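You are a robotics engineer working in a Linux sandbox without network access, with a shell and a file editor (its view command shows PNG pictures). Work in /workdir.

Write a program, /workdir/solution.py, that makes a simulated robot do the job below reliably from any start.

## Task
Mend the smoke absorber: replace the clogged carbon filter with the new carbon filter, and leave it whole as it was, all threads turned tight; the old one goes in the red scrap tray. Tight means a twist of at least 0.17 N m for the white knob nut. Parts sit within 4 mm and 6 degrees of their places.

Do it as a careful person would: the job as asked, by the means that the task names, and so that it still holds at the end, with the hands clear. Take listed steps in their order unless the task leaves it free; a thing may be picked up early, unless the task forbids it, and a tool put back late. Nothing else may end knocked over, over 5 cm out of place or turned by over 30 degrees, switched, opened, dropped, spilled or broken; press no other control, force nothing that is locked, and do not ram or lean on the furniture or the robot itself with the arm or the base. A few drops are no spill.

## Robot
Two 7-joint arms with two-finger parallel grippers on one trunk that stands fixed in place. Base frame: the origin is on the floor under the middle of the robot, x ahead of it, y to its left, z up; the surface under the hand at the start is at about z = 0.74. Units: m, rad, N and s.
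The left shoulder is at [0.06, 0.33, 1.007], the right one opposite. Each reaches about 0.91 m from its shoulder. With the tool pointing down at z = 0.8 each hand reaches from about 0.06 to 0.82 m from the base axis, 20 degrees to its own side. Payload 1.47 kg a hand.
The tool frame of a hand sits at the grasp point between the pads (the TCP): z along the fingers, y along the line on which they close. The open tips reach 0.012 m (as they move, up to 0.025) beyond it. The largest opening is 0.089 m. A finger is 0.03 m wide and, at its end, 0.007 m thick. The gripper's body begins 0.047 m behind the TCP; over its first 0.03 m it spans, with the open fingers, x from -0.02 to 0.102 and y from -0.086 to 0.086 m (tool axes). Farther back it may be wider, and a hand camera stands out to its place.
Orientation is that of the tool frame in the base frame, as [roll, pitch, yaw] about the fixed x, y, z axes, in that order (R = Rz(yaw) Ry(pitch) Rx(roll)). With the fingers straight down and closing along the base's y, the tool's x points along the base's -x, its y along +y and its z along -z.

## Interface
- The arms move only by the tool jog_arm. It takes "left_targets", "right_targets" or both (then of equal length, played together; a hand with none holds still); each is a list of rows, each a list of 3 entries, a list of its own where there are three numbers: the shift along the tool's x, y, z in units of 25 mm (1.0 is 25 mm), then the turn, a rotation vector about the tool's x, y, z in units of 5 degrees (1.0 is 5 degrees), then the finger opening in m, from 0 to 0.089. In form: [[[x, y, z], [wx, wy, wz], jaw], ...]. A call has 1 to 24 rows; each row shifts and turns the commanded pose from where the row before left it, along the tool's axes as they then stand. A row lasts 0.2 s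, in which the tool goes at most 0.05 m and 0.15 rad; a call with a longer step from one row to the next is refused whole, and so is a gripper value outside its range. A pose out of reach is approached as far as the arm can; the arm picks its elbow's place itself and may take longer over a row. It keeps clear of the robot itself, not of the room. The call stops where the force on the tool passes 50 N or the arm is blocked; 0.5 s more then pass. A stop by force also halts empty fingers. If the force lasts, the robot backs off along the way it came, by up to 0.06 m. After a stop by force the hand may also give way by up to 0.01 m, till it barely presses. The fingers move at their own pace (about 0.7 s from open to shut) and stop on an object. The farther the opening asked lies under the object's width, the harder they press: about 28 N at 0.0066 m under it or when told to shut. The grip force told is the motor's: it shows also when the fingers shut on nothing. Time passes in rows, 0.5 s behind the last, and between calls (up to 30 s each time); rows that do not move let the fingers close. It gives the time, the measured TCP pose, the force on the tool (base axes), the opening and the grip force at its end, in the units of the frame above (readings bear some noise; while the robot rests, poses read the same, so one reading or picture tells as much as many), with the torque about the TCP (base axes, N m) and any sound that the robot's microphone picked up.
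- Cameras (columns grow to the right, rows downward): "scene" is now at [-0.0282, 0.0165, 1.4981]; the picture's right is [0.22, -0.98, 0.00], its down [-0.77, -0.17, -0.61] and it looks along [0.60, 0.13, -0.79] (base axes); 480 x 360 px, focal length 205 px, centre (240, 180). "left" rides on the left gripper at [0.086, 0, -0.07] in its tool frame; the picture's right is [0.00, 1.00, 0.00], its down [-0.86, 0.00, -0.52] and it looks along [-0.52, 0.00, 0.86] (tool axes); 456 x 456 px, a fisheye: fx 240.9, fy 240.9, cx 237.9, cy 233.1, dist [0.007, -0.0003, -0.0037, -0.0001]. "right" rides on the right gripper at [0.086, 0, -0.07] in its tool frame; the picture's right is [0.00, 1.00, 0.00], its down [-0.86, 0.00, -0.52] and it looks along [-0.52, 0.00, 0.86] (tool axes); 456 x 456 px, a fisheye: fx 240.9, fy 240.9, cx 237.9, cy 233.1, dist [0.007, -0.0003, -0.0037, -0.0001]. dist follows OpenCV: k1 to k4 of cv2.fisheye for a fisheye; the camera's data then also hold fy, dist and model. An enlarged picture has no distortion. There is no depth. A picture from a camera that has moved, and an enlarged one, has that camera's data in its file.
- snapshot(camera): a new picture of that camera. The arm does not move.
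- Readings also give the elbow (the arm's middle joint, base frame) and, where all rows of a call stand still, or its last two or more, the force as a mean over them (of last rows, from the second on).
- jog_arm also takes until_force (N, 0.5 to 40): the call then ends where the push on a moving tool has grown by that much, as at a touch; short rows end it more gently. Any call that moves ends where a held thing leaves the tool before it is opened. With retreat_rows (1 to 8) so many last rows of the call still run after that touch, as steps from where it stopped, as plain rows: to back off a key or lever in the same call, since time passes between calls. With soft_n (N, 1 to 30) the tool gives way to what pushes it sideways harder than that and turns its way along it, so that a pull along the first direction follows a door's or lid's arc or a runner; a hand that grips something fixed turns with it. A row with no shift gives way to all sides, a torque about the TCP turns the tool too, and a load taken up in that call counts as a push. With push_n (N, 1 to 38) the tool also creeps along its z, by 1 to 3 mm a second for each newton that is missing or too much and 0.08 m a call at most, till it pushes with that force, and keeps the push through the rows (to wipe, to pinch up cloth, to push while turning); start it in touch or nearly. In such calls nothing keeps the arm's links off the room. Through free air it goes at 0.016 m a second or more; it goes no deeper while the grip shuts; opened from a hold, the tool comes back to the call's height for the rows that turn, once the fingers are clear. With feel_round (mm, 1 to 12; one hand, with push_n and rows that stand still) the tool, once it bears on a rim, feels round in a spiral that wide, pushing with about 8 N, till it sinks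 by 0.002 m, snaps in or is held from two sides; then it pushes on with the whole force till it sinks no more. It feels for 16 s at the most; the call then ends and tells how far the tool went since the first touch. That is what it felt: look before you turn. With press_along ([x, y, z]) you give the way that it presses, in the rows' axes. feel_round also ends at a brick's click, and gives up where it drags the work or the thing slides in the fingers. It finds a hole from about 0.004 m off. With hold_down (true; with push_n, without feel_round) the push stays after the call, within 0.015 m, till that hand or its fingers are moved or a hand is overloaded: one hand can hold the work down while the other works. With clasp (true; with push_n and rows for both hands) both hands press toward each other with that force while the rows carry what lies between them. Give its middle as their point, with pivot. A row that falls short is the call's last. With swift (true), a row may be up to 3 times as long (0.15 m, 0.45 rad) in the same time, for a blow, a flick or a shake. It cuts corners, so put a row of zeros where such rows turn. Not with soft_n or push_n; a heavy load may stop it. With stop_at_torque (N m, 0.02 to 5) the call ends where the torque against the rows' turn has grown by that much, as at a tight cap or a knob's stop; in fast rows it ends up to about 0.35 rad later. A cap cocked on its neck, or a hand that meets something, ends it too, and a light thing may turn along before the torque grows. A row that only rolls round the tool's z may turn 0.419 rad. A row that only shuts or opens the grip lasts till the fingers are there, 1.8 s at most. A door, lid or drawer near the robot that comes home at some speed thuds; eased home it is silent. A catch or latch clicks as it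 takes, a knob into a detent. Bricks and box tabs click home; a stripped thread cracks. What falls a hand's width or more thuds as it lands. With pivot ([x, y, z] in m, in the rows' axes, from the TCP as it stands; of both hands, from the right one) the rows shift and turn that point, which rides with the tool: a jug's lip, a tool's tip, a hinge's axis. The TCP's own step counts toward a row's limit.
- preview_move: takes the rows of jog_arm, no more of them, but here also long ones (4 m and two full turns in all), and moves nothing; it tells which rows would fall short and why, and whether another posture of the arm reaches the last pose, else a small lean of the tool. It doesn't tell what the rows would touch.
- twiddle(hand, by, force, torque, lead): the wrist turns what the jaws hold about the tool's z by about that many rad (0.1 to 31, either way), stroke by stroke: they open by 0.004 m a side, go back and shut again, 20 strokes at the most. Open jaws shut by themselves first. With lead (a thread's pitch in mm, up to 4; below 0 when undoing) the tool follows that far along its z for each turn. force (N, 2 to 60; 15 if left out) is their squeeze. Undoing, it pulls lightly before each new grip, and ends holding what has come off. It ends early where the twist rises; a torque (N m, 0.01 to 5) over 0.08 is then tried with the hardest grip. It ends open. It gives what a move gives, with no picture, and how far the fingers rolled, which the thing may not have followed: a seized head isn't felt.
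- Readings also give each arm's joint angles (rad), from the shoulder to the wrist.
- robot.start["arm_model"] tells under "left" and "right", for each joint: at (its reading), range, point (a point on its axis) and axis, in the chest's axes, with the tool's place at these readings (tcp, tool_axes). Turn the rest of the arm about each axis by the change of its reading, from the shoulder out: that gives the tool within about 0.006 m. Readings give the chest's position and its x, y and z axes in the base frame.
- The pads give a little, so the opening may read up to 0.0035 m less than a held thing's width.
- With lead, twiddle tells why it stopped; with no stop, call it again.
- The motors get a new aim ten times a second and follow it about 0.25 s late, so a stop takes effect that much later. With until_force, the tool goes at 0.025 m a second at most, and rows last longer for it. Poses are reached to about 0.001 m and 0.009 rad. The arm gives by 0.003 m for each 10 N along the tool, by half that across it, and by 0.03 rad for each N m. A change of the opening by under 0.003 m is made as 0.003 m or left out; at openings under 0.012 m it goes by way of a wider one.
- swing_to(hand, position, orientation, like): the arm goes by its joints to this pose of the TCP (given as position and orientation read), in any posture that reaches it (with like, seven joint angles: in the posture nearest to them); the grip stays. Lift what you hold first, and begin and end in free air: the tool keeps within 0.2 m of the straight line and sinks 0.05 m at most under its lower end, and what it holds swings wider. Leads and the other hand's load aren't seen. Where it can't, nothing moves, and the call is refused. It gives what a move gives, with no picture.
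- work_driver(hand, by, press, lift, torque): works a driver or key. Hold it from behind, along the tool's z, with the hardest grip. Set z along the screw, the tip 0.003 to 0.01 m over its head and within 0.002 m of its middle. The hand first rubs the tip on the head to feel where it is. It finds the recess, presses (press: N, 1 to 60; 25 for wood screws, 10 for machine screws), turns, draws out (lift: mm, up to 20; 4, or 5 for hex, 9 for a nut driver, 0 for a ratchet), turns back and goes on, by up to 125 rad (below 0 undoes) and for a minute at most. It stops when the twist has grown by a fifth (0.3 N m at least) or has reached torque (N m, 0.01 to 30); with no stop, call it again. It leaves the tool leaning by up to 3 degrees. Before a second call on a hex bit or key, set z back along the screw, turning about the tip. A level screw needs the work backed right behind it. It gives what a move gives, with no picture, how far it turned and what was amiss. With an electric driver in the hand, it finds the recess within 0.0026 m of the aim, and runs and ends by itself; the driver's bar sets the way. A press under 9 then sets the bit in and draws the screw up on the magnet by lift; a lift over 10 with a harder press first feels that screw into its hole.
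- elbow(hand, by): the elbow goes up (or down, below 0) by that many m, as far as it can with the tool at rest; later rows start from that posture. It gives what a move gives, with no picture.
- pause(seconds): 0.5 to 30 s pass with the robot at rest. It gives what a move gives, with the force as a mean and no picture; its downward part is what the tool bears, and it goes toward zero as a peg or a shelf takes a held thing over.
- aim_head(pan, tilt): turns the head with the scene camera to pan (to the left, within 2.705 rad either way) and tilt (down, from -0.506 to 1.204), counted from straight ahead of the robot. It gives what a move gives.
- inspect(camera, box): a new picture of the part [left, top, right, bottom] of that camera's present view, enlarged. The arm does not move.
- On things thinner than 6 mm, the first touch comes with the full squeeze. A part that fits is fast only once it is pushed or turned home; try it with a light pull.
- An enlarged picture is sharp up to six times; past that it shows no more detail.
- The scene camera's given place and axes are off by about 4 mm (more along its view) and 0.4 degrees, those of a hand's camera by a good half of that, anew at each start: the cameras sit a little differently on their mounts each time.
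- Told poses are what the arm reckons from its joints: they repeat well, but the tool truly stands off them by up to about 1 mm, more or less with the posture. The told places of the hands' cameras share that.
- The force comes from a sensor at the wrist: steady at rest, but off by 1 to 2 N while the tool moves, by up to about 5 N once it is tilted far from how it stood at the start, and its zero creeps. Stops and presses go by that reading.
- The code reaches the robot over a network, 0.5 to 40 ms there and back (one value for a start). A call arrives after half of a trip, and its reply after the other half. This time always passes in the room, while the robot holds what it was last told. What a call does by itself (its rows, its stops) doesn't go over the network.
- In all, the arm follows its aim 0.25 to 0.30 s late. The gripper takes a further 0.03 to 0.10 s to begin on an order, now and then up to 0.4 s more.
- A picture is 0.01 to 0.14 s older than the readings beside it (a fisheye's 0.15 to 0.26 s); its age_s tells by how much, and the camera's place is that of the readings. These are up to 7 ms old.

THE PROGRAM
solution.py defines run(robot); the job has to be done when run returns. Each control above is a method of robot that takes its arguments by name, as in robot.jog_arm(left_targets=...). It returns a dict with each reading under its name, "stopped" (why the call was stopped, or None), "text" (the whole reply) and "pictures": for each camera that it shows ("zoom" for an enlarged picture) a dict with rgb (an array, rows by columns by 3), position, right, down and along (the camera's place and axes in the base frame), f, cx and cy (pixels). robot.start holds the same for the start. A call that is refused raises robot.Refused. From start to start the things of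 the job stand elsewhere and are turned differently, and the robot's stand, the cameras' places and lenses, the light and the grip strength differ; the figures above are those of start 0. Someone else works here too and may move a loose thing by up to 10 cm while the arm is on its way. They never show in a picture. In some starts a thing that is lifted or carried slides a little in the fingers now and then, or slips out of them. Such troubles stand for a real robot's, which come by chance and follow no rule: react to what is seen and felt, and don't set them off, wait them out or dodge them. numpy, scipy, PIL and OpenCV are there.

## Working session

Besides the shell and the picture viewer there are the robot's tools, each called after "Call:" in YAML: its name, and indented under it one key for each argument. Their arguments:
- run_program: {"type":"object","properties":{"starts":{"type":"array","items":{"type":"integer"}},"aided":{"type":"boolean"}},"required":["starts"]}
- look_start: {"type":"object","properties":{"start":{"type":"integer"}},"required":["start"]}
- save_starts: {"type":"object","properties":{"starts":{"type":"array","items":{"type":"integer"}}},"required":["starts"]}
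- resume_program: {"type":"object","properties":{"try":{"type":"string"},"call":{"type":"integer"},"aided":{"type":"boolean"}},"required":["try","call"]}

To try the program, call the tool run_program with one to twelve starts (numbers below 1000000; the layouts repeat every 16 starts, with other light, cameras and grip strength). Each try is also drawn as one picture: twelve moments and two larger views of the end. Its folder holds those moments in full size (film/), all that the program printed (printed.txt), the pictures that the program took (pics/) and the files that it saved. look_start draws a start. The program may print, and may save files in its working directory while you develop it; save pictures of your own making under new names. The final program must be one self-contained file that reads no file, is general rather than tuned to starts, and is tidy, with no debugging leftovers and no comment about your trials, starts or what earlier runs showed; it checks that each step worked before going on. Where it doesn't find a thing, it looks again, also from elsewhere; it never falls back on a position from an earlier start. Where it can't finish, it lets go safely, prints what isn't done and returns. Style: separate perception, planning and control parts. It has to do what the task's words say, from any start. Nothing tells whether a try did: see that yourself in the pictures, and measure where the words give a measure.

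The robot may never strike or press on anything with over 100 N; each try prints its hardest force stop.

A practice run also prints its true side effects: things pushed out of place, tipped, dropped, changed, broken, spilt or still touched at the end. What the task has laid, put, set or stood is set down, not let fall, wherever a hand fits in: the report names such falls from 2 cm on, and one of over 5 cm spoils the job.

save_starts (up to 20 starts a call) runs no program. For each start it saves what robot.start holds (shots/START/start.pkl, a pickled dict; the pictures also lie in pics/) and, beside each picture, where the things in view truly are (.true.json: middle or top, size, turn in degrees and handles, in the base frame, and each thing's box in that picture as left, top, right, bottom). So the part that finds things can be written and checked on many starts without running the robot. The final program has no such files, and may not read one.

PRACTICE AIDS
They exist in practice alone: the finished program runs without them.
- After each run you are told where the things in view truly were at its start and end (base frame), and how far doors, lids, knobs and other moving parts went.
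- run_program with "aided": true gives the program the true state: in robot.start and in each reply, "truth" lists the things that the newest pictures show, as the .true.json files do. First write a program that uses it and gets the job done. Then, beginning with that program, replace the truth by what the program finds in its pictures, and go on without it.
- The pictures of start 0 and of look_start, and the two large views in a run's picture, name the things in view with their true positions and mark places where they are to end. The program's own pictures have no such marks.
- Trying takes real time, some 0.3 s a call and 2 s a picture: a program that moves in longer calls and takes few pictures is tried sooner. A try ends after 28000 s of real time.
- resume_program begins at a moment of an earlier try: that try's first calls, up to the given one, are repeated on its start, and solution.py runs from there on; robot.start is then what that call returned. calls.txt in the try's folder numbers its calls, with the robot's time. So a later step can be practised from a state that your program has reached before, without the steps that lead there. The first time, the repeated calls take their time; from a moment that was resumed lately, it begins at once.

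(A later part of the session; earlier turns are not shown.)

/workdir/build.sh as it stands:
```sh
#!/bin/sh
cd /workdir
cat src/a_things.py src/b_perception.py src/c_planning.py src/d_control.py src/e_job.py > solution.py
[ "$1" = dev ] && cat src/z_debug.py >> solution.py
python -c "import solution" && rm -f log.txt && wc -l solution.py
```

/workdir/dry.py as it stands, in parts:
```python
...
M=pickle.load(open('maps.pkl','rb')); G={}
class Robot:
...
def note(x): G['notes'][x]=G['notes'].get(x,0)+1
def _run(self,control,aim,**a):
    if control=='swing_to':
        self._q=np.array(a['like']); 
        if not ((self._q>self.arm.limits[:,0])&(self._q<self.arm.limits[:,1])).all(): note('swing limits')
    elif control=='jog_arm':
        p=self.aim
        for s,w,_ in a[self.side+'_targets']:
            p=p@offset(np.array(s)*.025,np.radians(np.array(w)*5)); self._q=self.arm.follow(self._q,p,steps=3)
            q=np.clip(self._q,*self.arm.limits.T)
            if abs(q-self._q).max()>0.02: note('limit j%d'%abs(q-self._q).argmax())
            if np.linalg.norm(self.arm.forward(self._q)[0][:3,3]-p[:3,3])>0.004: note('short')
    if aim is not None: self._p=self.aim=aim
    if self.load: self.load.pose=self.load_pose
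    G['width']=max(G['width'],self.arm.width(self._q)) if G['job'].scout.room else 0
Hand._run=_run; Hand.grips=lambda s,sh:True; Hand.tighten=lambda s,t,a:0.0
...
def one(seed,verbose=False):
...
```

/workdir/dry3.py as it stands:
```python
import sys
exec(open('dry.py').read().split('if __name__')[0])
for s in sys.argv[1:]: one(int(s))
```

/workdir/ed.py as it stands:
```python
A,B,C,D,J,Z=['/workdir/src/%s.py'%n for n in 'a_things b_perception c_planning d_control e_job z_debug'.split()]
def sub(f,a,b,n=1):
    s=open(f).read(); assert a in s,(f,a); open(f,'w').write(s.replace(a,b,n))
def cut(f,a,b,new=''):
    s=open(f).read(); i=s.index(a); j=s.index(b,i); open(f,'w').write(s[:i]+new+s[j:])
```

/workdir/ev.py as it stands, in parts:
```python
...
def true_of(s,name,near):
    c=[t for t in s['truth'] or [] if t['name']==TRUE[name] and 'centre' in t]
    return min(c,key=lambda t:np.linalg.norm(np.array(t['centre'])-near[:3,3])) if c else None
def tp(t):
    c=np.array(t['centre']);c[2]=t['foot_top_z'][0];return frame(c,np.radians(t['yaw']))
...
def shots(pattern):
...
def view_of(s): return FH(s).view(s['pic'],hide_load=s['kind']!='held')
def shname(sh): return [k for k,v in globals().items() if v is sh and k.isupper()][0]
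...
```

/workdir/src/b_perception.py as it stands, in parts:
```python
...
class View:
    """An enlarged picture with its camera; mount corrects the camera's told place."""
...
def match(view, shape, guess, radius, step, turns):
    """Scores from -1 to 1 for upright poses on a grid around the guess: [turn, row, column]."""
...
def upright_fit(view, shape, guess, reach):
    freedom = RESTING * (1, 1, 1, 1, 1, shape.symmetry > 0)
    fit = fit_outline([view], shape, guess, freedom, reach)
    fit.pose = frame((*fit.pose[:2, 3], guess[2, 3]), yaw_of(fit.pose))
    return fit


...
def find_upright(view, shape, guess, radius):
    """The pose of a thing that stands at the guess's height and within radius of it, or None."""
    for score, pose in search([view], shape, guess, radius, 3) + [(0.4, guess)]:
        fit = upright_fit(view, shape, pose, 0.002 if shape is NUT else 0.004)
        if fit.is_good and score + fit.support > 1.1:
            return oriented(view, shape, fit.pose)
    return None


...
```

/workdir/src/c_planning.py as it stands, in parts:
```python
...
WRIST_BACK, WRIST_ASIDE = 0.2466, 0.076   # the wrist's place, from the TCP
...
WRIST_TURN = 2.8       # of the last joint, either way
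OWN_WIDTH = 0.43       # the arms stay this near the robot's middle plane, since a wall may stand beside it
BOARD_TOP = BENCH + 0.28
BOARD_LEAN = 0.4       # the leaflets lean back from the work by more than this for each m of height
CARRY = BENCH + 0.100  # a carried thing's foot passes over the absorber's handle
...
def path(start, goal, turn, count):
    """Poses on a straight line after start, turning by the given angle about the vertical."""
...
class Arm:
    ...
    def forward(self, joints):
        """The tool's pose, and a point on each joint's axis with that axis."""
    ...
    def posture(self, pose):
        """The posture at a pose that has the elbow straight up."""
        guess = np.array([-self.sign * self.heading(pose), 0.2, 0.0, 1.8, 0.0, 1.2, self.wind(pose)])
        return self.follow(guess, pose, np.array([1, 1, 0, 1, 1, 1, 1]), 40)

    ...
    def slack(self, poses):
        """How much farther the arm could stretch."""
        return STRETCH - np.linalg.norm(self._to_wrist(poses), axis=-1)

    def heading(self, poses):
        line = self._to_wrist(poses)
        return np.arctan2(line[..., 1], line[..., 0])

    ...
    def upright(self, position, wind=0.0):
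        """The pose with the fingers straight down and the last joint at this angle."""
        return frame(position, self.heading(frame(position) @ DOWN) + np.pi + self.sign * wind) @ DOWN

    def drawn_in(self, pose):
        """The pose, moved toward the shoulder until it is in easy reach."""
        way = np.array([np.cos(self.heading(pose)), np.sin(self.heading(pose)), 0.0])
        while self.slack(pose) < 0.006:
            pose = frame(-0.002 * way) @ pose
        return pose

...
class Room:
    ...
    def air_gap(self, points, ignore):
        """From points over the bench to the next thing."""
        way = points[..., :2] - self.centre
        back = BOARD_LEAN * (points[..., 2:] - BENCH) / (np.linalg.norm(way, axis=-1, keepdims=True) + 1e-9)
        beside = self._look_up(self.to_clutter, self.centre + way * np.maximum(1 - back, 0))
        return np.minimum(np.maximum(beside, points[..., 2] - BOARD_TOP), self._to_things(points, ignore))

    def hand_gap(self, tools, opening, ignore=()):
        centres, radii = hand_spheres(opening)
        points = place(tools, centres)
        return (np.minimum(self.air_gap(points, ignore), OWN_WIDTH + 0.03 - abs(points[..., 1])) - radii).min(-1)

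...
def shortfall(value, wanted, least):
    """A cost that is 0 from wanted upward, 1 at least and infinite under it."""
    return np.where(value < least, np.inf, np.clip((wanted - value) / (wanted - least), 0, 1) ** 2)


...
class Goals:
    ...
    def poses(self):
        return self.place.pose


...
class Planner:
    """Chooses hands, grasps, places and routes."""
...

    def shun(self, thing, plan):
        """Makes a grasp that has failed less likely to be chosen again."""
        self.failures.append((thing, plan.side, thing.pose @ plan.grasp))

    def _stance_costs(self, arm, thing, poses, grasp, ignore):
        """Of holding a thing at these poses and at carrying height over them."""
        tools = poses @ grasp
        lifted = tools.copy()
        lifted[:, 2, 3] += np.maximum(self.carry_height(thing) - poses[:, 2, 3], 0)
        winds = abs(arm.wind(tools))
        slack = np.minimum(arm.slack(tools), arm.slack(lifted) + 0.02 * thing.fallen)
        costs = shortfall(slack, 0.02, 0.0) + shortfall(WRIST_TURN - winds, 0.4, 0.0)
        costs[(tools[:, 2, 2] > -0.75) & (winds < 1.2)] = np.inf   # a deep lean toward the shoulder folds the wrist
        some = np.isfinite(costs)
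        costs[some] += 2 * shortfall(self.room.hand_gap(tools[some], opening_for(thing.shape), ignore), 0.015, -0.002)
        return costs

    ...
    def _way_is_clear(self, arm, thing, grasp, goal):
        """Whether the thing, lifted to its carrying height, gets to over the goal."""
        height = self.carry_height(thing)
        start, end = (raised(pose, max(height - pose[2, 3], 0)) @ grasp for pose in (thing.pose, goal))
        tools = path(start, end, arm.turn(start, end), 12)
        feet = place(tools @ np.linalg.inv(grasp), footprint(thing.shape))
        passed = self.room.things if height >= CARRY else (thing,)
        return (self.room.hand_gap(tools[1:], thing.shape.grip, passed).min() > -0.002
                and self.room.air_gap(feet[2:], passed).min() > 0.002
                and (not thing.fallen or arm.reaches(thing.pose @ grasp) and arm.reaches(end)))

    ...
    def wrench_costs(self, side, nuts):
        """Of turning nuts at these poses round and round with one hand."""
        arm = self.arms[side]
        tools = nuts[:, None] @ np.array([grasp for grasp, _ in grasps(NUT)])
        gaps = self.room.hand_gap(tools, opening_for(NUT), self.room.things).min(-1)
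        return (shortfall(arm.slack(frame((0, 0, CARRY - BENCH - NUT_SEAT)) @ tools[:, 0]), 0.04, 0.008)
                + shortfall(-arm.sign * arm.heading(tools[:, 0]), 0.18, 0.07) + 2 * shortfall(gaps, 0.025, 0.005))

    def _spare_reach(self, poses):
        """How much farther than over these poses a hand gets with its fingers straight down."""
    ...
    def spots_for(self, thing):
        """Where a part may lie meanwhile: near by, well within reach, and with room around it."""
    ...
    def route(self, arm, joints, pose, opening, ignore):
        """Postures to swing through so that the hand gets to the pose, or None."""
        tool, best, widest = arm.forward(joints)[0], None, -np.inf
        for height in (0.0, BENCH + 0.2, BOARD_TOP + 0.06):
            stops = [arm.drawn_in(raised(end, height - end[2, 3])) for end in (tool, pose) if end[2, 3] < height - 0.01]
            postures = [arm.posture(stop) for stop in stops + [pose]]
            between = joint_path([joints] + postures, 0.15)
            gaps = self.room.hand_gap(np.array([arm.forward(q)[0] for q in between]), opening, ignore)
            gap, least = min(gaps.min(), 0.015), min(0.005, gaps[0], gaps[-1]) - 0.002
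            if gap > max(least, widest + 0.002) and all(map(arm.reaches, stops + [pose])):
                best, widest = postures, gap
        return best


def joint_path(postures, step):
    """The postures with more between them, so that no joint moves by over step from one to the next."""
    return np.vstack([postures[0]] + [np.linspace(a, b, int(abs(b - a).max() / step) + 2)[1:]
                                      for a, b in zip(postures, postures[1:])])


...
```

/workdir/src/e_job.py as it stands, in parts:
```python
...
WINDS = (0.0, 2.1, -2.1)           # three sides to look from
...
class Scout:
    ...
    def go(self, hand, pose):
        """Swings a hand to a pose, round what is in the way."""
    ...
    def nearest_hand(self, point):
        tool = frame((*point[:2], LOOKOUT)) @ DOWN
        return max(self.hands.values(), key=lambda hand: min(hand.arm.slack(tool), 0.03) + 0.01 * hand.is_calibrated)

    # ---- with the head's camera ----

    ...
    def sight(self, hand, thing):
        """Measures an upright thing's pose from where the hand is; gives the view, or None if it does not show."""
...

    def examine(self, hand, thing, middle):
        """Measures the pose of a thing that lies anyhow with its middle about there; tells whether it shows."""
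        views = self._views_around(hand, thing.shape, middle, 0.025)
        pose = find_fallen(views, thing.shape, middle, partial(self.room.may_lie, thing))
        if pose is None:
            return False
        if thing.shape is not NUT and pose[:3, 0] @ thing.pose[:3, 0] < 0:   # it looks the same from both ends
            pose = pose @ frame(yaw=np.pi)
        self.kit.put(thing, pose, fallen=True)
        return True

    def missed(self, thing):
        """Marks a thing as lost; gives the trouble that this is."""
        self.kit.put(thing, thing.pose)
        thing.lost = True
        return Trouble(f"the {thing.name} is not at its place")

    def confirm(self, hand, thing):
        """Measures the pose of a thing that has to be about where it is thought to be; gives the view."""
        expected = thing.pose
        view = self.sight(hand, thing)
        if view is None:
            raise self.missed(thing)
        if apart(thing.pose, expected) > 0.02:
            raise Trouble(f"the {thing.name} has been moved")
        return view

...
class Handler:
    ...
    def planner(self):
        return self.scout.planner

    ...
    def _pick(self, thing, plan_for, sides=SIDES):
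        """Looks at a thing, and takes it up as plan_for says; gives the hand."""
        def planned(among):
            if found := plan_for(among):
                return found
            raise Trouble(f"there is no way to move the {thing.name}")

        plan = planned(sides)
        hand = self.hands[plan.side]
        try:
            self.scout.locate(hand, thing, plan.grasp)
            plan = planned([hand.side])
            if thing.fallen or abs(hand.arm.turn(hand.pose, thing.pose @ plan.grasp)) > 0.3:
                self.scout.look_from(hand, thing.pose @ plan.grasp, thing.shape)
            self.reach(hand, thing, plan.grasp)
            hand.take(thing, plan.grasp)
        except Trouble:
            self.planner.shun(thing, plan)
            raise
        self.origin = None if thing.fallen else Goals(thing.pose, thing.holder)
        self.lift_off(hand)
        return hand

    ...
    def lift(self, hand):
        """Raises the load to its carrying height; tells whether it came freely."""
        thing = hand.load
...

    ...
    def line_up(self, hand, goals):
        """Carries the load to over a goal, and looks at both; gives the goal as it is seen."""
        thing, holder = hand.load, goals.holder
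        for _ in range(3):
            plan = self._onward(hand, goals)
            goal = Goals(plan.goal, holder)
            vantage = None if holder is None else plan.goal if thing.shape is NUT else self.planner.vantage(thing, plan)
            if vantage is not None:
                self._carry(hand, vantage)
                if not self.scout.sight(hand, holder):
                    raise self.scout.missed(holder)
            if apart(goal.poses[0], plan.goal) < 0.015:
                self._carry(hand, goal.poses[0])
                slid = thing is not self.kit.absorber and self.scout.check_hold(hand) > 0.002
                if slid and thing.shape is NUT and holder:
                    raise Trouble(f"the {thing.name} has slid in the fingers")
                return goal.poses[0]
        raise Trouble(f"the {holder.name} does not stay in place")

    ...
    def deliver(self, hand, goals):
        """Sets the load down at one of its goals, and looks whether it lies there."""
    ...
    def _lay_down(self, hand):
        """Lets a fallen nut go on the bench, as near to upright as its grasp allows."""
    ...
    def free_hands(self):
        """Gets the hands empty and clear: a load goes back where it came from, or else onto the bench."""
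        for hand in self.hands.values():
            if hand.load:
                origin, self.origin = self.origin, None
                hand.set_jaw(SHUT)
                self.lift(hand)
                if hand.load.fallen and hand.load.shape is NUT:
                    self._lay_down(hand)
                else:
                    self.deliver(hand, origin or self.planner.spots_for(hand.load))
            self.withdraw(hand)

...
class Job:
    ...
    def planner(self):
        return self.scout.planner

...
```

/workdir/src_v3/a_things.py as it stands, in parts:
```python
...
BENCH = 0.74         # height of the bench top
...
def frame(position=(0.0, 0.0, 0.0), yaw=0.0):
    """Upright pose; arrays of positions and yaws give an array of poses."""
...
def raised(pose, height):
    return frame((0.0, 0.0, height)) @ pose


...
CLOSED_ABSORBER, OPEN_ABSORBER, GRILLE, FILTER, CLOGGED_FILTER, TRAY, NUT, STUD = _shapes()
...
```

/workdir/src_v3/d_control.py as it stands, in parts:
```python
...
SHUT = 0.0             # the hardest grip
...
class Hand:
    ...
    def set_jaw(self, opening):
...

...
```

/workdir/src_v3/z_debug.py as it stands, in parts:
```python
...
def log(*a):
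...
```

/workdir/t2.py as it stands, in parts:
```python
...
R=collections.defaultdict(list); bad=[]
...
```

```bash
cd /workdir && cat ev.py | head -40; cat > t16.py <<'EOF'
from ev import *
import collections
r=np.random.default_rng(0); R=collections.defaultdict(list)
for s in shots(sys.argv[1]):
    if s['kind']!='sight': continue
    g=s['things'][s['name']]; t=true_of(s,s['name'],g)
    if not t or t['tilt']>1: continue
    v=view_of(s); T=tp(t)
    for _ in range(2):
        a=r.uniform(0,6.3); d=r.uniform(0.012,0.08) if s['shape'] is not NUT else r.uniform(0.008,0.03)
        G=frame((d*np.cos(a),d*np.sin(a),0))@g
        f=upright_fit(v,s['shape'],G,0.002 if s['shape'] is NUT else 0.004)
        if np.linalg.norm((f.pose-T)[:2,3])>0.005:
            R[shname(s['shape'])].append(f.support*f.is_good)
            if f.support*f.is_good>0.66: print(s['id'],s['name'],round(d,3),f.support,f.count)
for k,x in R.items(): print(k,len(x),np.percentile(x,(90,99,100)))
EOF
(OMP_NUM_THREADS=1 timeout 560 python t2.py 'runs/02[0568]*' > a.txt 2>&1 & OMP_NUM_THREADS=1 timeout 560 python t16.py 'runs/02[0568]*' > b.txt 2>&1; wait); cat a.txt b.txt; rm a.txt b.txt
```

```text
"""Offline bench: replays the pictures of runs through the perception."""
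import pickle,glob,re,sys,time
for f in 'a_things b_perception c_planning d_control'.split(): exec(open(f'/workdir/src/{f}.py').read())
np.set_printoptions(precision=2,suppress=True,linewidth=190)
TRUE = {'smoke absorber': 'smoke absorber', 'scrap tray': 'scrap tray', 'new filter': 'new carbon filter',
        'clogged filter': 'clogged carbon filter', 'grille': 'absorber grille', 'first nut': 'white knob nut', 'second nut': 'white knob nut'}
SH={'scrap tray':TRAY,'new filter':FILTER,'clogged filter':CLOGGED_FILTER,'grille':GRILLE,'first nut':NUT,'second nut':NUT}
def true_of(s,name,near):
    c=[t for t in s['truth'] or [] if t['name']==TRUE[name] and 'centre' in t]
    return min(c,key=lambda t:np.linalg.norm(np.array(t['centre'])-near[:3,3])) if c else None
def tp(t):
    c=np.array(t['centre']);c[2]=t['foot_top_z'][0];return frame(c,np.radians(t['yaw']))
class FH(Hand):
    def __init__(self,s):
        self._p,self._g,self.mount,self.hold=s['tool'],s['gap'],s['mount'],s['hold']
        self.load=s['load'] and Thing(s['load'],SH.get(s['load'],CLOSED_ABSORBER),frame())
    pose=property(lambda self:self._p); gap=property(lambda self:self._g)
def shots(pattern):
    for d in sorted(glob.glob('/workdir/runs/'+pattern)):
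        try: P=pickle.load(open(d+'/shots.pkl','rb'))
        except Exception: continue
        L=open(d+'/log.txt').read()
        for m in re.finditer(r'  picture (\d+) (left|right)\n((?:    .*\n)*)(.*)',L):
            s=P[int(m[1])]; s['id']=d.split('/')[-1]+':'+m[1]; s['log']=m[3]; s['after']=m[4]
            k=re.match(r'SIGHT \w+ (.*?) (True|False)( fallen)?',m[4])
            if k:
                s['kind']='fallen' if k[3] else 'sight'; s['name']=k[1]; s['ok']=k[2]=='True'
                s['shape']=SH.get(k[1]) or globals()[re.search(r'(\w+_ABSORBER)',m[3])[1]]
            elif 'check_hold' in s['who']: s['kind']='held'; s['name']=s['load']; s['shape']=SH[s['load']]
            elif 'measure_stud' in s['who']: s['kind']='stud'; s['name']=s['load']; s['shape']=STUD
            else: s['kind']='other'
            yield s
def view_of(s): return FH(s).view(s['pic'],hide_load=s['kind']!='held')
def shname(sh): return [k for k,v in globals().items() if v is sh and k.isupper()][0]
def draw(v,sh,pose,k=1.15,reach=0.002,gain=5):
    im=cv2.resize(v.rgb.astype(np.uint8)[:,:,::-1],None,fx=k,fy=k,interpolation=cv2.INTER_CUBIC).copy()
    m=cv2.resize(v.seen,im.shape[1::-1])<0.5; im[m]=(im[m]*0.6+np.array([0,0,60])).astype(np.uint8)
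    P,N,F,C=find_edges(v,sh,pose,reach); U=v.project(place(pose,P))
    for u,f,c in zip(U,F,C):
        a=tuple(((u+.5)*k).astype(int)); b=tuple(((u+.5+(f-u)*gain)*k).astype(int))
```

```bash
cd /workdir && (OMP_NUM_THREADS=1 timeout 560 python t2.py '02[0568]*' > a.txt 2>&1 & OMP_NUM_THREADS=1 timeout 560 python t16.py '02[0568]*' > b.txt 2>&1; wait); cat a.txt b.txt; rm a.txt b.txt
```

```text
MISS 020_start44:48 second nut [ 0. -0. -0.] 0.0 [  0.04 -80.25]
MISS 028_start110:33 smoke absorber [0.55 0.47 0.47] 0.4166666666666667 [ 0.29 -0.33]
  ('CLOGGED_FILTER', False, True) 20 rms 0.86 max 1.47 yaw 0.7 sup [0.79 1.   1.  ] score [0.53 0.71 0.78] other 0.30
  ('CLOSED_ABSORBER', False, False) 102 rms 2.24 max 5.33 yaw 0.8 sup [0.63 0.72 0.9 ] score [0.61 0.66 0.76] other 0.36
  ('CLOSED_ABSORBER', False, True) 189 rms 1.15 max 3.33 yaw 1.1 sup [0.59 0.72 0.89] score [0.59 0.65 0.77] other 0.39
  ('CLOSED_ABSORBER', True, True) 38 rms 1.32 max 3.24 yaw 1.1 sup [0.71 0.77 0.93] score [0.61 0.7  0.81] other 0.44
  ('FILTER', False, True) 22 rms 1.07 max 1.99 yaw 0.7 sup [1. 1. 1.] score [0.94 0.95 0.96] other 0.37
  ('GRILLE', False, True) 42 rms 1.07 max 2.14 yaw 0.8 sup [0.77 0.9  1.  ] score [0.68 0.75 0.9 ] other 0.46
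  ('NUT', False, True) 167 rms 0.89 max 2.01 yaw 0.0 sup [0.82 0.85 0.88] score [0.57 0.69 0.78] other 0.00
  ('OPEN_ABSORBER', False, False) 12 rms 2.82 max 5.20 yaw 0.4 sup [0.91 0.97 0.99] score [0.68 0.74 0.82] other 0.27
  ('OPEN_ABSORBER', False, True) 39 rms 0.97 max 2.10 yaw 0.7 sup [0.93 0.95 0.98] score [0.79 0.82 0.85] other 0.38
  ('OPEN_ABSORBER', True, True) 40 rms 1.03 max 2.70 yaw 0.9 sup [0.94 0.97 1.  ] score [0.83 0.87 0.9 ] other 0.42
  ('TRAY', True, True) 20 rms 1.18 max 1.98 yaw 89.9 sup [1. 1. 1.] score [0.92 0.94 0.96] other 0.57
020_start33:17 smoke absorber 0.016 0.6831683168316832 69
020_start44:26 smoke absorber 0.018 0.7108433734939759 59
020_start46:10 smoke absorber 0.015 0.6923076923076923 27
020_start46:19 grille 0.052 0.7419354838709677 46
020_start46:19 grille 0.033 0.6868686868686869 68
020_start46:33 smoke absorber 0.026 0.875 42
020_start48:22 smoke absorber 0.023 0.6666666666666666 64
020_start49:20 smoke absorber 0.069 0.6944444444444444 25
020_start49:31 smoke absorber 0.012 0.7227722772277227 73
020_start50:19 grille 0.039 0.7794117647058824 53
020_start50:19 grille 0.02 0.6857142857142857 72
020_start50:33 smoke absorber 0.043 1.0 36
020_start50:39 smoke absorber 0.068 0.7021276595744681 33
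020_start51:51 smoke absorber 0.017 0.723404255319149 34
020_start51:53 smoke absorber 0.015 0.696078431372549 71
020_start52:28 grille 0.05 0.703125 45
020_start52:28 grille 0.062 0.6666666666666666 48
020_start53:19 grille 0.021 0.7029702970297029 71
020_start53:33 smoke absorber 0.052 0.926829268292683 38
020_start53:39 smoke absorber 0.017 0.8936170212765957 42
020_start54:17 smoke absorber 0.035 0.7368421052631579 28
020_start54:19 grille 0.023 0.6952380952380952 73
025_start55:24 new filter 0.067 0.7142857142857143 10
025_start60:25 smoke absorber 0.014 0.660377358490566 35
025_start61:6 smoke absorber 0.016 0.7435897435897436 58
025_start62:3 smoke absorber 0.062 0.8333333333333334 35
026_start40:10 smoke absorber 0.015 0.8 32
026_start40:16 smoke absorber 0.026 0.7014925373134329 47
026_start44:20 smoke absorber 0.014 0.6744186046511628 29
026_start45:3 smoke absorber 0.074 0.6851851851851852 37
026_start45:53 grille 0.013 0.7659574468085106 72
CLOSED_ABSORBER 656 [0.   0.74 1.  ]
NUT 336 [0. 0. 0.]
GRILLE 84 [0.66 0.77 0.78]
OPEN_ABSORBER 182 [0.   0.68 0.71]
TRAY 40 [0. 0. 0.]
CLOGGED_FILTER 40 [0.   0.62 0.63]
FILTER 44 [0.   0.65 0.71]
```

```bash
cd /workdir && python - <<'EOF'
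from ed import *
sub(B,''' + [(0.4, guess)]:''',''':''')
sub(J,'''    def examine(self, hand, thing, middle):''','''    def sight_anew(self, hand, thing):
        """Looks at a thing that did not show from other sides, and comes back; gives the view, or None."""
        start, view = hand.aim, None
        for wind in WINDS:
            pose = hand.arm.drawn_in(hand.arm.upright(start[:3, 3], wind))
            is_other = abs(wind - hand.arm.wind(start)) > 0.5
            if not view and is_other and self.room.hand_gap(pose, hand.gap, [hand.load]) > 0.005:
                self.go(hand, pose)
                view = self.sight(hand, thing)
        self.go(hand, start)
        return view

    def examine(self, hand, thing, middle):''')
sub(J,'''        view = self.sight(hand, thing)
        if view is None:
            raise self.missed(thing)
''','''        view = self.sight(hand, thing) or self.sight_anew(hand, thing)
        if view is None:
            raise self.missed(thing)
''')
sub(J,'''                if not self.scout.sight(hand, holder):
''','''                if not (self.scout.sight(hand, holder) or thing.shape is NUT and self.scout.sight_anew(hand, holder)):
''')
sub(C,'''    def shun(self, thing, plan):
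        """Makes a grasp that has failed less likely to be chosen again."""
        self.failures.append((thing, plan.side, thing.pose @ plan.grasp))''','''    def shun(self, thing, side, grasp):
        """Makes a grasp that has failed less likely to be chosen again."""
        self.failures.append((thing, side, thing.pose @ grasp))''')
sub(J,"self.planner.shun(thing, plan)","self.planner.shun(thing, plan.side, plan.grasp)")
sub(J,'''            if hand.load:
                origin, self.origin = self.origin, None
                hand.set_jaw(SHUT)
                self.lift(hand)
                if hand.load.fallen and hand.load.shape is NUT:
                    self._lay_down(hand)
                else:
                    self.deliver(hand, origin or self.planner.spots_for(hand.load))
''','''            if thing := hand.load:
                origin, self.origin = self.origin, None
                hand.set_jaw(SHUT)
                self.lift(hand)
                if thing.fallen and thing.shape is NUT:
                    self._lay_down(hand)
                else:
                    self.deliver(hand, origin or self.planner.spots_for(thing))
                    self.planner.shun(thing, hand.side, np.linalg.inv(hand.hold))
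''')
EOF
awk 'length>120' src/[a-e]*.py; OMP_NUM_THREADS=1 python dry3.py 1 2 | cut -c1-80; ./build.sh dev
```

```text
1 map 7 ok   w0.415 9s 
2 map 13 ok grille  w0.419 4s 
2128 solution.py
```

Call:
run_program:
  starts: [110,105]
  aided: true

```text
start 110: the program ran to its end; ended at 454 s after 283 calls; force stops 0; side effects: none; picture: runs/029_start110/film.png
truly, at the start (base frame, m): smoke absorber middle [0.694, 0.04, 0.783], turned 32.0 degrees; new carbon filter middle [0.43, -0.125, 0.754], turned 173.0 degrees; absorber grille middle [0.694, 0.04, 0.822], turned 32.0 degrees; white knob nut middle [0.631, 0.0, 0.822], turned 32.0 degrees; white knob nut middle [0.758, 0.079, 0.822], turned 32.0 degrees; clogged carbon filter middle [0.694, 0.04, 0.792], turned 32.0 degrees; red scrap tray top [0.451, 0.072, 0.744], turned 2.0 degrees; leaflet middle [0.618, 0.334, 0.873], turned -9.0 degrees; scrap tray middle [0.451, 0.072, 0.754], turned 2.0 degrees
truly, at the end (base frame, m): smoke absorber middle [0.644, 0.07, 0.783], turned 92.0 degrees; new carbon filter middle [0.644, 0.07, 0.792], turned 92.0 degrees; absorber grille middle [0.644, 0.07, 0.822], turned 92.0 degrees; white knob nut middle [0.308, 0.174, 0.747], turned 73.0 degrees; white knob nut middle [0.472, 0.204, 0.747], turned -134.0 degrees; clogged carbon filter middle [0.451, 0.072, 0.758], turned 92.0 degrees; red scrap tray top [0.451, 0.072, 0.744], turned 2.0 degrees; scrap tray middle [0.451, 0.072, 0.754], turned 2.0 degrees; leaflet middle [0.618, 0.334, 0.873], turned -9.0 degrees
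truly, parts that move: brown kit box inner wall turns from 90 (shut) to 0 (open) degrees: 0 at the start, 0 to 0 on the way, 0 at the end; brown kit box wall top turns from 90 (shut) to 0 (open) degrees: -0 at the start, -0 to -0 on the way, -0 at the end; brown kit box left front ear turns from 90 (shut) to 0 (open) degrees: -0 at the start, -0 to -0 on the way, -0 at the end; brown kit box front wall turns from 90 (shut) to 0 (open) degrees: -0 at the start, -0 to -0 on the way, -0 at the end
Stopped, since swing_to was refused: it found no way there; nothing moved. Not done: screw the first nut tight; screw the second nut tight; put the absorber back; take the hands away.

start 105: the program ran to its end; ended at 806 s after 444 calls; force stops 0; side effects: none; picture: runs/029_start105/film.png
truly, at the start (base frame, m): smoke absorber middle [0.682, 0.062, 0.783], turned -5.0 degrees; new carbon filter middle [0.486, -0.11, 0.754], turned 170.0 degrees; absorber grille middle [0.682, 0.062, 0.822], turned -5.0 degrees; white knob nut middle [0.607, 0.068, 0.822], turned -5.0 degrees; white knob nut middle [0.756, 0.055, 0.822], turned -5.0 degrees; clogged carbon filter middle [0.682, 0.062, 0.792], turned -5.0 degrees; red scrap tray top [0.4, 0.085, 0.744], turned 0.0 degrees; scrap tray middle [0.4, 0.085, 0.754], turned 0.0 degrees; leaflet middle [0.625, 0.364, 0.873], turned 1.0 degrees
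truly, at the end (base frame, m): smoke absorber middle [0.682, 0.062, 0.783], turned -5.0 degrees; new carbon filter middle [0.681, 0.063, 0.792], turned 176.0 degrees; absorber grille middle [0.682, 0.062, 0.822], turned -5.0 degrees; white knob nut middle [0.607, 0.069, 0.822], turned 130.0 degrees; white knob nut middle [0.757, 0.056, 0.822], turned -86.0 degrees; clogged carbon filter middle [0.4, 0.085, 0.758], turned 0.0 degrees; red scrap tray top [0.4, 0.085, 0.744], turned 0.0 degrees; leaflet middle [0.625, 0.364, 0.873], turned 1.0 degrees; scrap tray middle [0.4, 0.085, 0.754], turned 0.0 degrees
truly, parts that move: brown kit box inner wall turns from 90 (shut) to 0 (open) degrees: 0 at the start, 0 to 0 on the way, 0 at the end; brown kit box wall top turns from 90 (shut) to 0 (open) degrees: -0 at the start, -0 to -0 on the way, -0 at the end; brown kit box left front ear turns from 90 (shut) to 0 (open) degrees: -0 at the start, -0 to -0 on the way, -0 at the end
The smoke absorber is mended.
```

```bash
cd /workdir && L=runs/029_start110/log.txt; grep -n -E "^(TROUBLE|EVENT)" $L | cut -c1-150; n=$(grep -n -E "^(TROUBLE|EVENT)" $L | head -1 | cut -d: -f1); sed -n "$((n-14)),\$p" $L | grep -v -E "search|fit |picture" | cut -c1-170 | head -70; grep -E "^(TROUBLE|EVENT)" runs/029_start105/log.txt | cut -c1-150
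```

```text
433:TROUBLE in _pick swing_to was refused: it found no way there; nothing moved
446:EVENT white knob nut moved [358. 213. 747.] -> [308. 174. 747.] tilt 0
449:TROUBLE in _pick the fingers missed the first nut
472:TROUBLE in locate swing_to was refused: it found no way there; nothing moved
493:TROUBLE in locate swing_to was refused: it found no way there; nothing moved
498:TROUBLE in locate swing_to was refused: it found no way there; nothing moved
503:TROUBLE in locate swing_to was refused: it found no way there; nothing moved
SIGHT right smoke absorber True  err[-0.73 -0.15] dz0.0 yaw0 tilt0 mytilt0
SCREW_ON first nut
START_THREAD first nut
_PICK first nut
LOCATE right first nut
  253 425.2 jog_a r n1 p[644.1  64.9 903.7] q3/7 [ 0.02 -1.1 ] w0.218 F[0. 1. 0.] T-0.01 gap49.9   
  254 427.7 swing r n0 dq0.01 p[507.5 164.1 889.6] q3/7 [0.01 0.48] w0.181 F[0.  0.8 0. ] T0.0 gap49.9   
  255 430.3 swing r n0 dq0.01 p[357.  213.6 875.5] q3/7 [-0.01  2.05] w0.169 F[0.1 1.  0.2] T0.0 gap49.9   
  256 431.0 jog_a r n1 p[357.2 213.7 875.4] q3/7 [-0.01  2.05] w0.169 F[0.1 1.  0.2] T0.0 gap49.9   
SIGHT right first nut True  err[-0.03  0.04] dz0.0 yaw42 tilt0 mytilt0
TROUBLE in _pick swing_to was refused: it found no way there; nothing moved
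SCREW_ON first nut
START_THREAD first nut
_PICK first nut
LOCATE right first nut
  259 431.9 jog_a r n1 p[357.2 213.6 875.4] q3/7 [-0.01  2.05] w0.169 F[0.1 1.  0.2] T0.0 gap49.9   
SIGHT right first nut True  err[-0.09  0.02] dz0.0 yaw42 tilt0 mytilt0
REACH right first nut
  261 433.0 jog_a r n1 p[357.2 213.7 875.4] q3/7 [-0.01  2.05] w0.169 F[0.2 1.  0.2] T0.0 gap35.9   
  262 433.8 jog_a r n1 p[357.9 212.9 869.8] q3/7 [-0.01  2.05] w0.168 F[0.1 1.  0.1] T0.0 gap35.9   
EVENT white knob nut moved [358. 213. 747.] -> [308. 174. 747.] tilt 0
  263 439.1 jog_a r n24{'until_force': 3.0} p[357.6 212.9 767.6] q3/7 [-0.01  2.05] w0.142 F[0.1 0.9 0.3] T0.0 gap35.9   
  264 440.1 jog_a r n1 p[357.5 212.8 767.6] q3/7 [-0.01  2.05] w0.142 F[0.  0.8 0.2] T0.0 gap0.0   
TROUBLE in _pick the fingers missed the first nut
  265 441.9 jog_a r n6 p[358.  213.3 874.8] q3/7 [-0.01  2.05] w0.168 F[0.2 0.8 0.1] T-0.01 gap0.0   
SCREW_ON first nut
START_THREAD first nut
_PICK first nut
LOCATE right first nut
  266 443.3 swing r n0 dq0.01 p[358.4 213.3 875.1] q3/7 [0.01 1.53] w0.169 F[0.2 0.9 0. ] T0.0 gap0.0   
  267 444.4 jog_a r n1 p[357.6 213.  875. ] q3/7 [0.01 1.53] w0.170 F[ 0.2  0.9 -0.1] T0.0 gap49.5   
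  268 445.2 jog_a r n1 p[357.6 213.  875. ] q3/7 [0.01 1.53] w0.170 F[0.2 1.  0. ] T-0.01 gap49.5   
SIGHT right first nut False  err[-50.09 -38.98] dz0.0 yaw69 tilt0 mytilt0
  270 446.7 swing r n0 dq0.01 p[357.7 213.1 874.6] q3/7 [-0.01  2.1 ] w0.168 F[0.2 0.8 0.2] T0.0 gap49.5   
  271 447.5 jog_a r n1 p[357.6 213.2 874.9] q3/7 [-0.01  2.09] w0.168 F[0.1 0.9 0.3] T0.0 gap49.5   
SIGHT right first nut False  err[-50.09 -38.98] dz0.0 yaw69 tilt0 mytilt0
TROUBLE in locate swing_to was refused: it found no way there; nothing moved
SCREW_ON first nut
START_THREAD first nut
_PICK first nut
LOCATE right first nut
  274 449.6 swing r n0 dq0.01 p[357.8 213.2 874.7] q3/7 [0.01 1.01] w0.169 F[0.2 0.8 0.2] T0.0 gap49.5   
  275 450.4 jog_a r n1 p[357.7 213.3 874.6] q3/7 [0.01 1.01] w0.169 F[0.3 0.9 0.1] T0.0 gap49.5   
SIGHT right first nut False  err[-50.09 -38.98] dz0.0 yaw69 tilt0 mytilt0
  277 452.5 swing r n0 dq0.02 p[358.2 212.7 874.5] q3/7 [-0.02  2.09] w0.168 F[0.  1.1 0.2] T0.0 gap49.5   
  278 453.3 jog_a r n1 p[358.  212.8 874.5] q3/7 [-0.02  2.09] w0.168 F[-0.1  1.   0.1] T-0.01 gap49.5   
SIGHT right first nut False  err[-50.09 -38.98] dz0.0 yaw69 tilt0 mytilt0
TROUBLE in locate swing_to was refused: it found no way there; nothing moved
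SCREW_ON first nut
START_THREAD first nut
_PICK first nut
LOCATE right first nut
TROUBLE in locate swing_to was refused: it found no way there; nothing moved
SCREW_ON first nut
START_THREAD first nut
_PICK first nut
LOCATE right first nut
TROUBLE in locate swing_to was refused: it found no way there; nothing moved
GIVE_UP
END real 488
TROUBLE in lower the smoke absorber slipped out of the fingers
```

```bash
cd /workdir && python - <<'EOF'
from ed import *
sub(C,'''BOARD_TOP = BENCH + 0.28
''','''BERTH = 0.2            # between a wrist and the other, parked hand
BOARD_TOP = BENCH + 0.28
''')
sub(C,'''    def heading(self, poses):''','''    def leeway(self, poses):
        """How much nearer the wrist could get to the other hand, where that is parked."""
        wrist = poses[..., :2, 3] - WRIST_BACK * poses[..., :2, 2]
        return np.linalg.norm(wrist - self.parked[:2, 3] * (1, -1), axis=-1) - BERTH

    def heading(self, poses):''')
sub(C,'''        costs = shortfall(slack, 0.02, 0.0) + shortfall(WRIST_TURN - winds, 0.4, 0.0)
''','''        costs = (shortfall(slack, 0.02, 0.0) + shortfall(WRIST_TURN - winds, 0.4, 0.0)
                 + shortfall(arm.leeway(tools), 0.05, 0.0))
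''')
sub(C,'''                and self.room.air_gap(feet[2:], passed).min() > 0.002
''','''                and self.room.air_gap(feet[2:], passed).min() > 0.002 and arm.leeway(tools).min() > -0.02
''')
sub(C,'''                + shortfall(-arm.sign * arm.heading(tools[:, 0]), 0.18, 0.07) + 2 * shortfall(gaps, 0.025, 0.005))
''','''                + shortfall(-arm.sign * arm.heading(tools[:, 0]), 0.18, 0.07) + 2 * shortfall(gaps, 0.025, 0.005)
                + shortfall(arm.leeway(tools[:, 0]), 0.05, 0.01))
''')
sub(J,'''        return max(self.hands.values(), key=lambda hand: min(hand.arm.slack(tool), 0.03) + 0.01 * hand.is_calibrated)
''','''        return max(self.hands.values(),
                   key=lambda hand: min(hand.arm.slack(tool), hand.arm.leeway(tool), 0.03) + 0.01 * hand.is_calibrated)
''')
s=open('dry.py').read()
s=s.replace("    if aim is not None: self._p=self.aim=aim\n","    if aim is not None: self._p=self.aim=aim\n    if G['job'].scout.room and self.arm.leeway(self._p)<-0.02: note('berth')\n")
open('dry.py','w').write(s)
EOF
awk 'length>120' src/[a-e]*.py
python - <<'EOF'
# nearest approach of a working wrist to the other parked hand in past runs, where nothing was refused
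import re,glob,numpy as np
out=[]
for f in glob.glob('/workdir/runs/0[12][0-9]_*/log.txt'):
    best=(9,)
    for l in open(f):
        m=re.match(r'  (\d+) [\d.]+ (\w+) ([lr]) .*? p\[([^\]]*)\]',l)
        if m and int(m[1])>12:
            p=np.array(m[4].split(),float)/1e3; d=np.hypot(p[0]-0.34,p[1]+(0.33 if m[3]=='l' else -0.33))
            best=min(best,(round(d,3),f.split('/')[-2],m[3],tuple(p.round(2))))
    out.append(best)
for o in sorted(out)[:8]: print(o)
EOF
(PM=0.2 OMP_NUM_THREADS=1 timeout 540 python dry.py 2500 3500 2 > dry_a.txt 2>&1 &) ; PM=0.2 OMP_NUM_THREADS=1 timeout 540 python dry.py 2501 3500 2 > dry_b.txt 2>&1; sleep 2; wc -l dry_a.txt dry_b.txt; cat dry_a.txt dry_b.txt | grep -v ' ok ' | head -40; cat dry_a.txt dry_b.txt | grep '{' | head -30;  cat dry_a.txt dry_b.txt | grep -o 'w0\.[0-9]*' | sort | tail -4
```

```text
(np.float64(0.117), '028_start110', 'r', (np.float64(0.36), np.float64(0.21), np.float64(0.77)))
(np.float64(0.118), '029_start110', 'r', (np.float64(0.36), np.float64(0.21), np.float64(0.77)))
(np.float64(0.151), '014_start5', 'r', (np.float64(0.34), np.float64(0.18), np.float64(0.77)))
(np.float64(0.153), '026_start45', 'l', (np.float64(0.41), np.float64(-0.19), np.float64(0.94)))
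(np.float64(0.212), '017_start15', 'r', (np.float64(0.46), np.float64(0.16), np.float64(0.77)))
(np.float64(0.223), '013_start14', 'l', (np.float64(0.43), np.float64(-0.13), np.float64(0.78)))
(np.float64(0.223), '020_start46', 'l', (np.float64(0.43), np.float64(-0.13), np.float64(0.78)))
(np.float64(0.223), '025_start62', 'l', (np.float64(0.43), np.float64(-0.13), np.float64(0.87)))
  59 dry_a.txt
  61 dry_b.txt
 120 total
2623 map 5 FAIL take the second nut off: there is no clear way for the left hand   w0.421 3s smo[ 0.705 -0.099]-14 scr[ 0.511 -0.081]-11 new[0.48 0.11]123
w0.443
w0.448
w0.454
w0.456
```

```bash
cd /workdir && PM=0.2 OMP_NUM_THREADS=1 python - <<'EOF' 2>&1 | tail -32
exec(open('dry.py').read().split('if __name__')[0])
_r=Planner.route
def route(self,arm,joints,pose,opening,ignore):
    r=_r(self,arm,joints,pose,opening,ignore)
    if r is None and not G.get('shown'):
        G['shown']=1; tool=arm.forward(joints)[0]; print(arm.side,tool[:3,3],joints,pose[:3,3],arm.posture(pose),opening)
        for height in (0.0, BENCH + 0.2, BOARD_TOP + 0.06):
            stops = [arm.drawn_in(raised(end, height - end[2, 3])) for end in (tool, pose) if end[2, 3] < height - 0.01]
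            between = joint_path([joints] + [arm.posture(stop) for stop in stops + [pose]], 0.15)
            print(height,self.room.hand_gap(np.array([arm.forward(q)[0] for q in between]), opening, ignore),list(map(arm.reaches,stops+[pose])))
    return r
Planner.route=route
one(2623,True)
EOF
```

```text
Traceback (most recent call last):
  File "<string>", line 86, in one
  File "e_job", line 452, in attempt
  File "e_job", line 434, in <lambda>
  File "e_job", line 528, in take_off
  File "e_job", line 508, in unscrew
  File "e_job", line 496, in reach_for
  File "e_job", line 148, in locate
  File "e_job", line 52, in look_from
  File "e_job", line 33, in go
Trouble: there is no clear way for the left hand
left [0.416 0.209 0.875] [ 0.338 -0.176 -0.01   2.516 -0.002  0.801  1.777] [0.713 0.164 0.878] [ 0.248  0.816  0.     1.104  0.     1.221 -0.   ] 0.05
0.0 [ 0.019 -0.017 -0.018 -0.002  0.022  0.04   0.046  0.053  0.056  0.045  0.035  0.028  0.02 ] [True]
0.94 [ 0.019  0.012  0.009 -0.012  0.007  0.03   0.047  0.068  0.076  0.078  0.087  0.088  0.089  0.087  0.082  0.051  0.02 ] [True, True, True]
1.08 [ 0.019  0.008 -0.001  0.02   0.062  0.076  0.076  0.081  0.086  0.096  0.104  0.113  0.118  0.12   0.128  0.128  0.128  0.125  0.112  0.098  0.071  0.02 ] [True, True, True]
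2623 map 5 FAIL take the second nut off: there is no clear way for the left hand   w0.421 4s smo[ 0.705 -0.099]-14 scr[ 0.511 -0.081]-11 new[0.48 0.11]123
```

```bash
cd /workdir && python - <<'EOF'
from ed import *
sub(C,'''        """Postures to swing through so that the hand gets to the pose, or None."""
        tool, best, widest = arm.forward(joints)[0], None, -np.inf
        for height in (0.0, BENCH + 0.2, BOARD_TOP + 0.06):
            stops = [arm.drawn_in(raised(end, height - end[2, 3])) for end in (tool, pose) if end[2, 3] < height - 0.01]
''','''        """Postures to swing through so that the hand gets to the pose, or None.

        The way may lead higher up, and nearer to the middle of the bench.
        """
        tool, best, widest = arm.forward(joints)[0], None, -np.inf
        for inward, height in product((0.0, 0.3), (0.0, BENCH + 0.2, BOARD_TOP + 0.06)):
            stops = [arm.drawn_in(frame((0.0, -inward * end[1, 3], height - end[2, 3])) @ end)
                     for end in (tool, pose) if end[2, 3] < height - 0.01]
''')
sub(C,'''                best, widest = postures, gap
''','''                best, widest = postures, gap
            if widest > 0.013:
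                break
''')
EOF
awk 'length>120' src/[a-e]*.py; PM=0.2 OMP_NUM_THREADS=1 python dry3.py 2623
cat > dry4.py <<'EOF'
"""Dry run on the real layouts, with the mover."""
import sys,json
exec(open('dry.py').read().split('if __name__')[0])
def layout(seed):
    r=np.random.default_rng(seed); k=seed%16; st=pickle.load(open(f'shots/{k}/start.pkl','rb'))
    G.clear(); G.update(rng=r,map=M[k],notes={},width=0,pm=float(os.environ.get('PM',0.2))); rb=Robot(); rb.start=st
    job=G['job']=Job(rb); kit=job.kit; e=r.normal(0,0.002,2)
    for t,p in zip(kit.loose,POSES[k]): t.pose=frame((*e,0))@p
    return job,k
if not os.path.exists('poses.pkl'):
    P={}
    for n in range(32,48):
        d=sorted(glob.glob(f'runs/0*_start{n}'))[-1]; v=View(pickle.load(open(d+'/shots.pkl','rb'))[0]['pic'])
        src={}; [exec(open(f'src/{f}.py').read(),src) for f in ('a_things','b_perception')]
        v=src['View'](pickle.load(open(d+'/shots.pkl','rb'))[0]['pic'])
        P[n-32]=[src['find_on_bench'](v,t.shape) for t in src['Kit']().loose]
    pickle.dump(P,open('poses.pkl','wb'))
POSES=pickle.load(open('poses.pkl','rb'))
for seed in range(*map(int,sys.argv[1:])): one(seed)
EOF
OMP_NUM_THREADS=1 python dry4.py 0 1
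(PM=0.3 OMP_NUM_THREADS=1 timeout 500 python dry4.py 1000 2000 > dry_a.txt 2>&1 &) ; PM=0.3 OMP_NUM_THREADS=1 timeout 500 python dry4.py 2008 3000 > dry_b.txt 2>&1; sleep 2; wc -l dry_a.txt dry_b.txt; cat dry_a.txt dry_b.txt | grep -v ' ok ' | head -40; cat dry_a.txt dry_b.txt | grep '{' | head -30;  cat dry_a.txt dry_b.txt | grep -o 'w0\.[0-9]*' | sort | tail -4
```

```text
2623 map 5 ok grille  w0.427 7s 
0 map 0 ok new filter  w0.443 11s 
  54 dry_a.txt
  55 dry_b.txt
 109 total
w0.443
w0.445
w0.452
w0.463
```

```bash
cd /workdir && ./build.sh dev
```

```text
2143 solution.py
```

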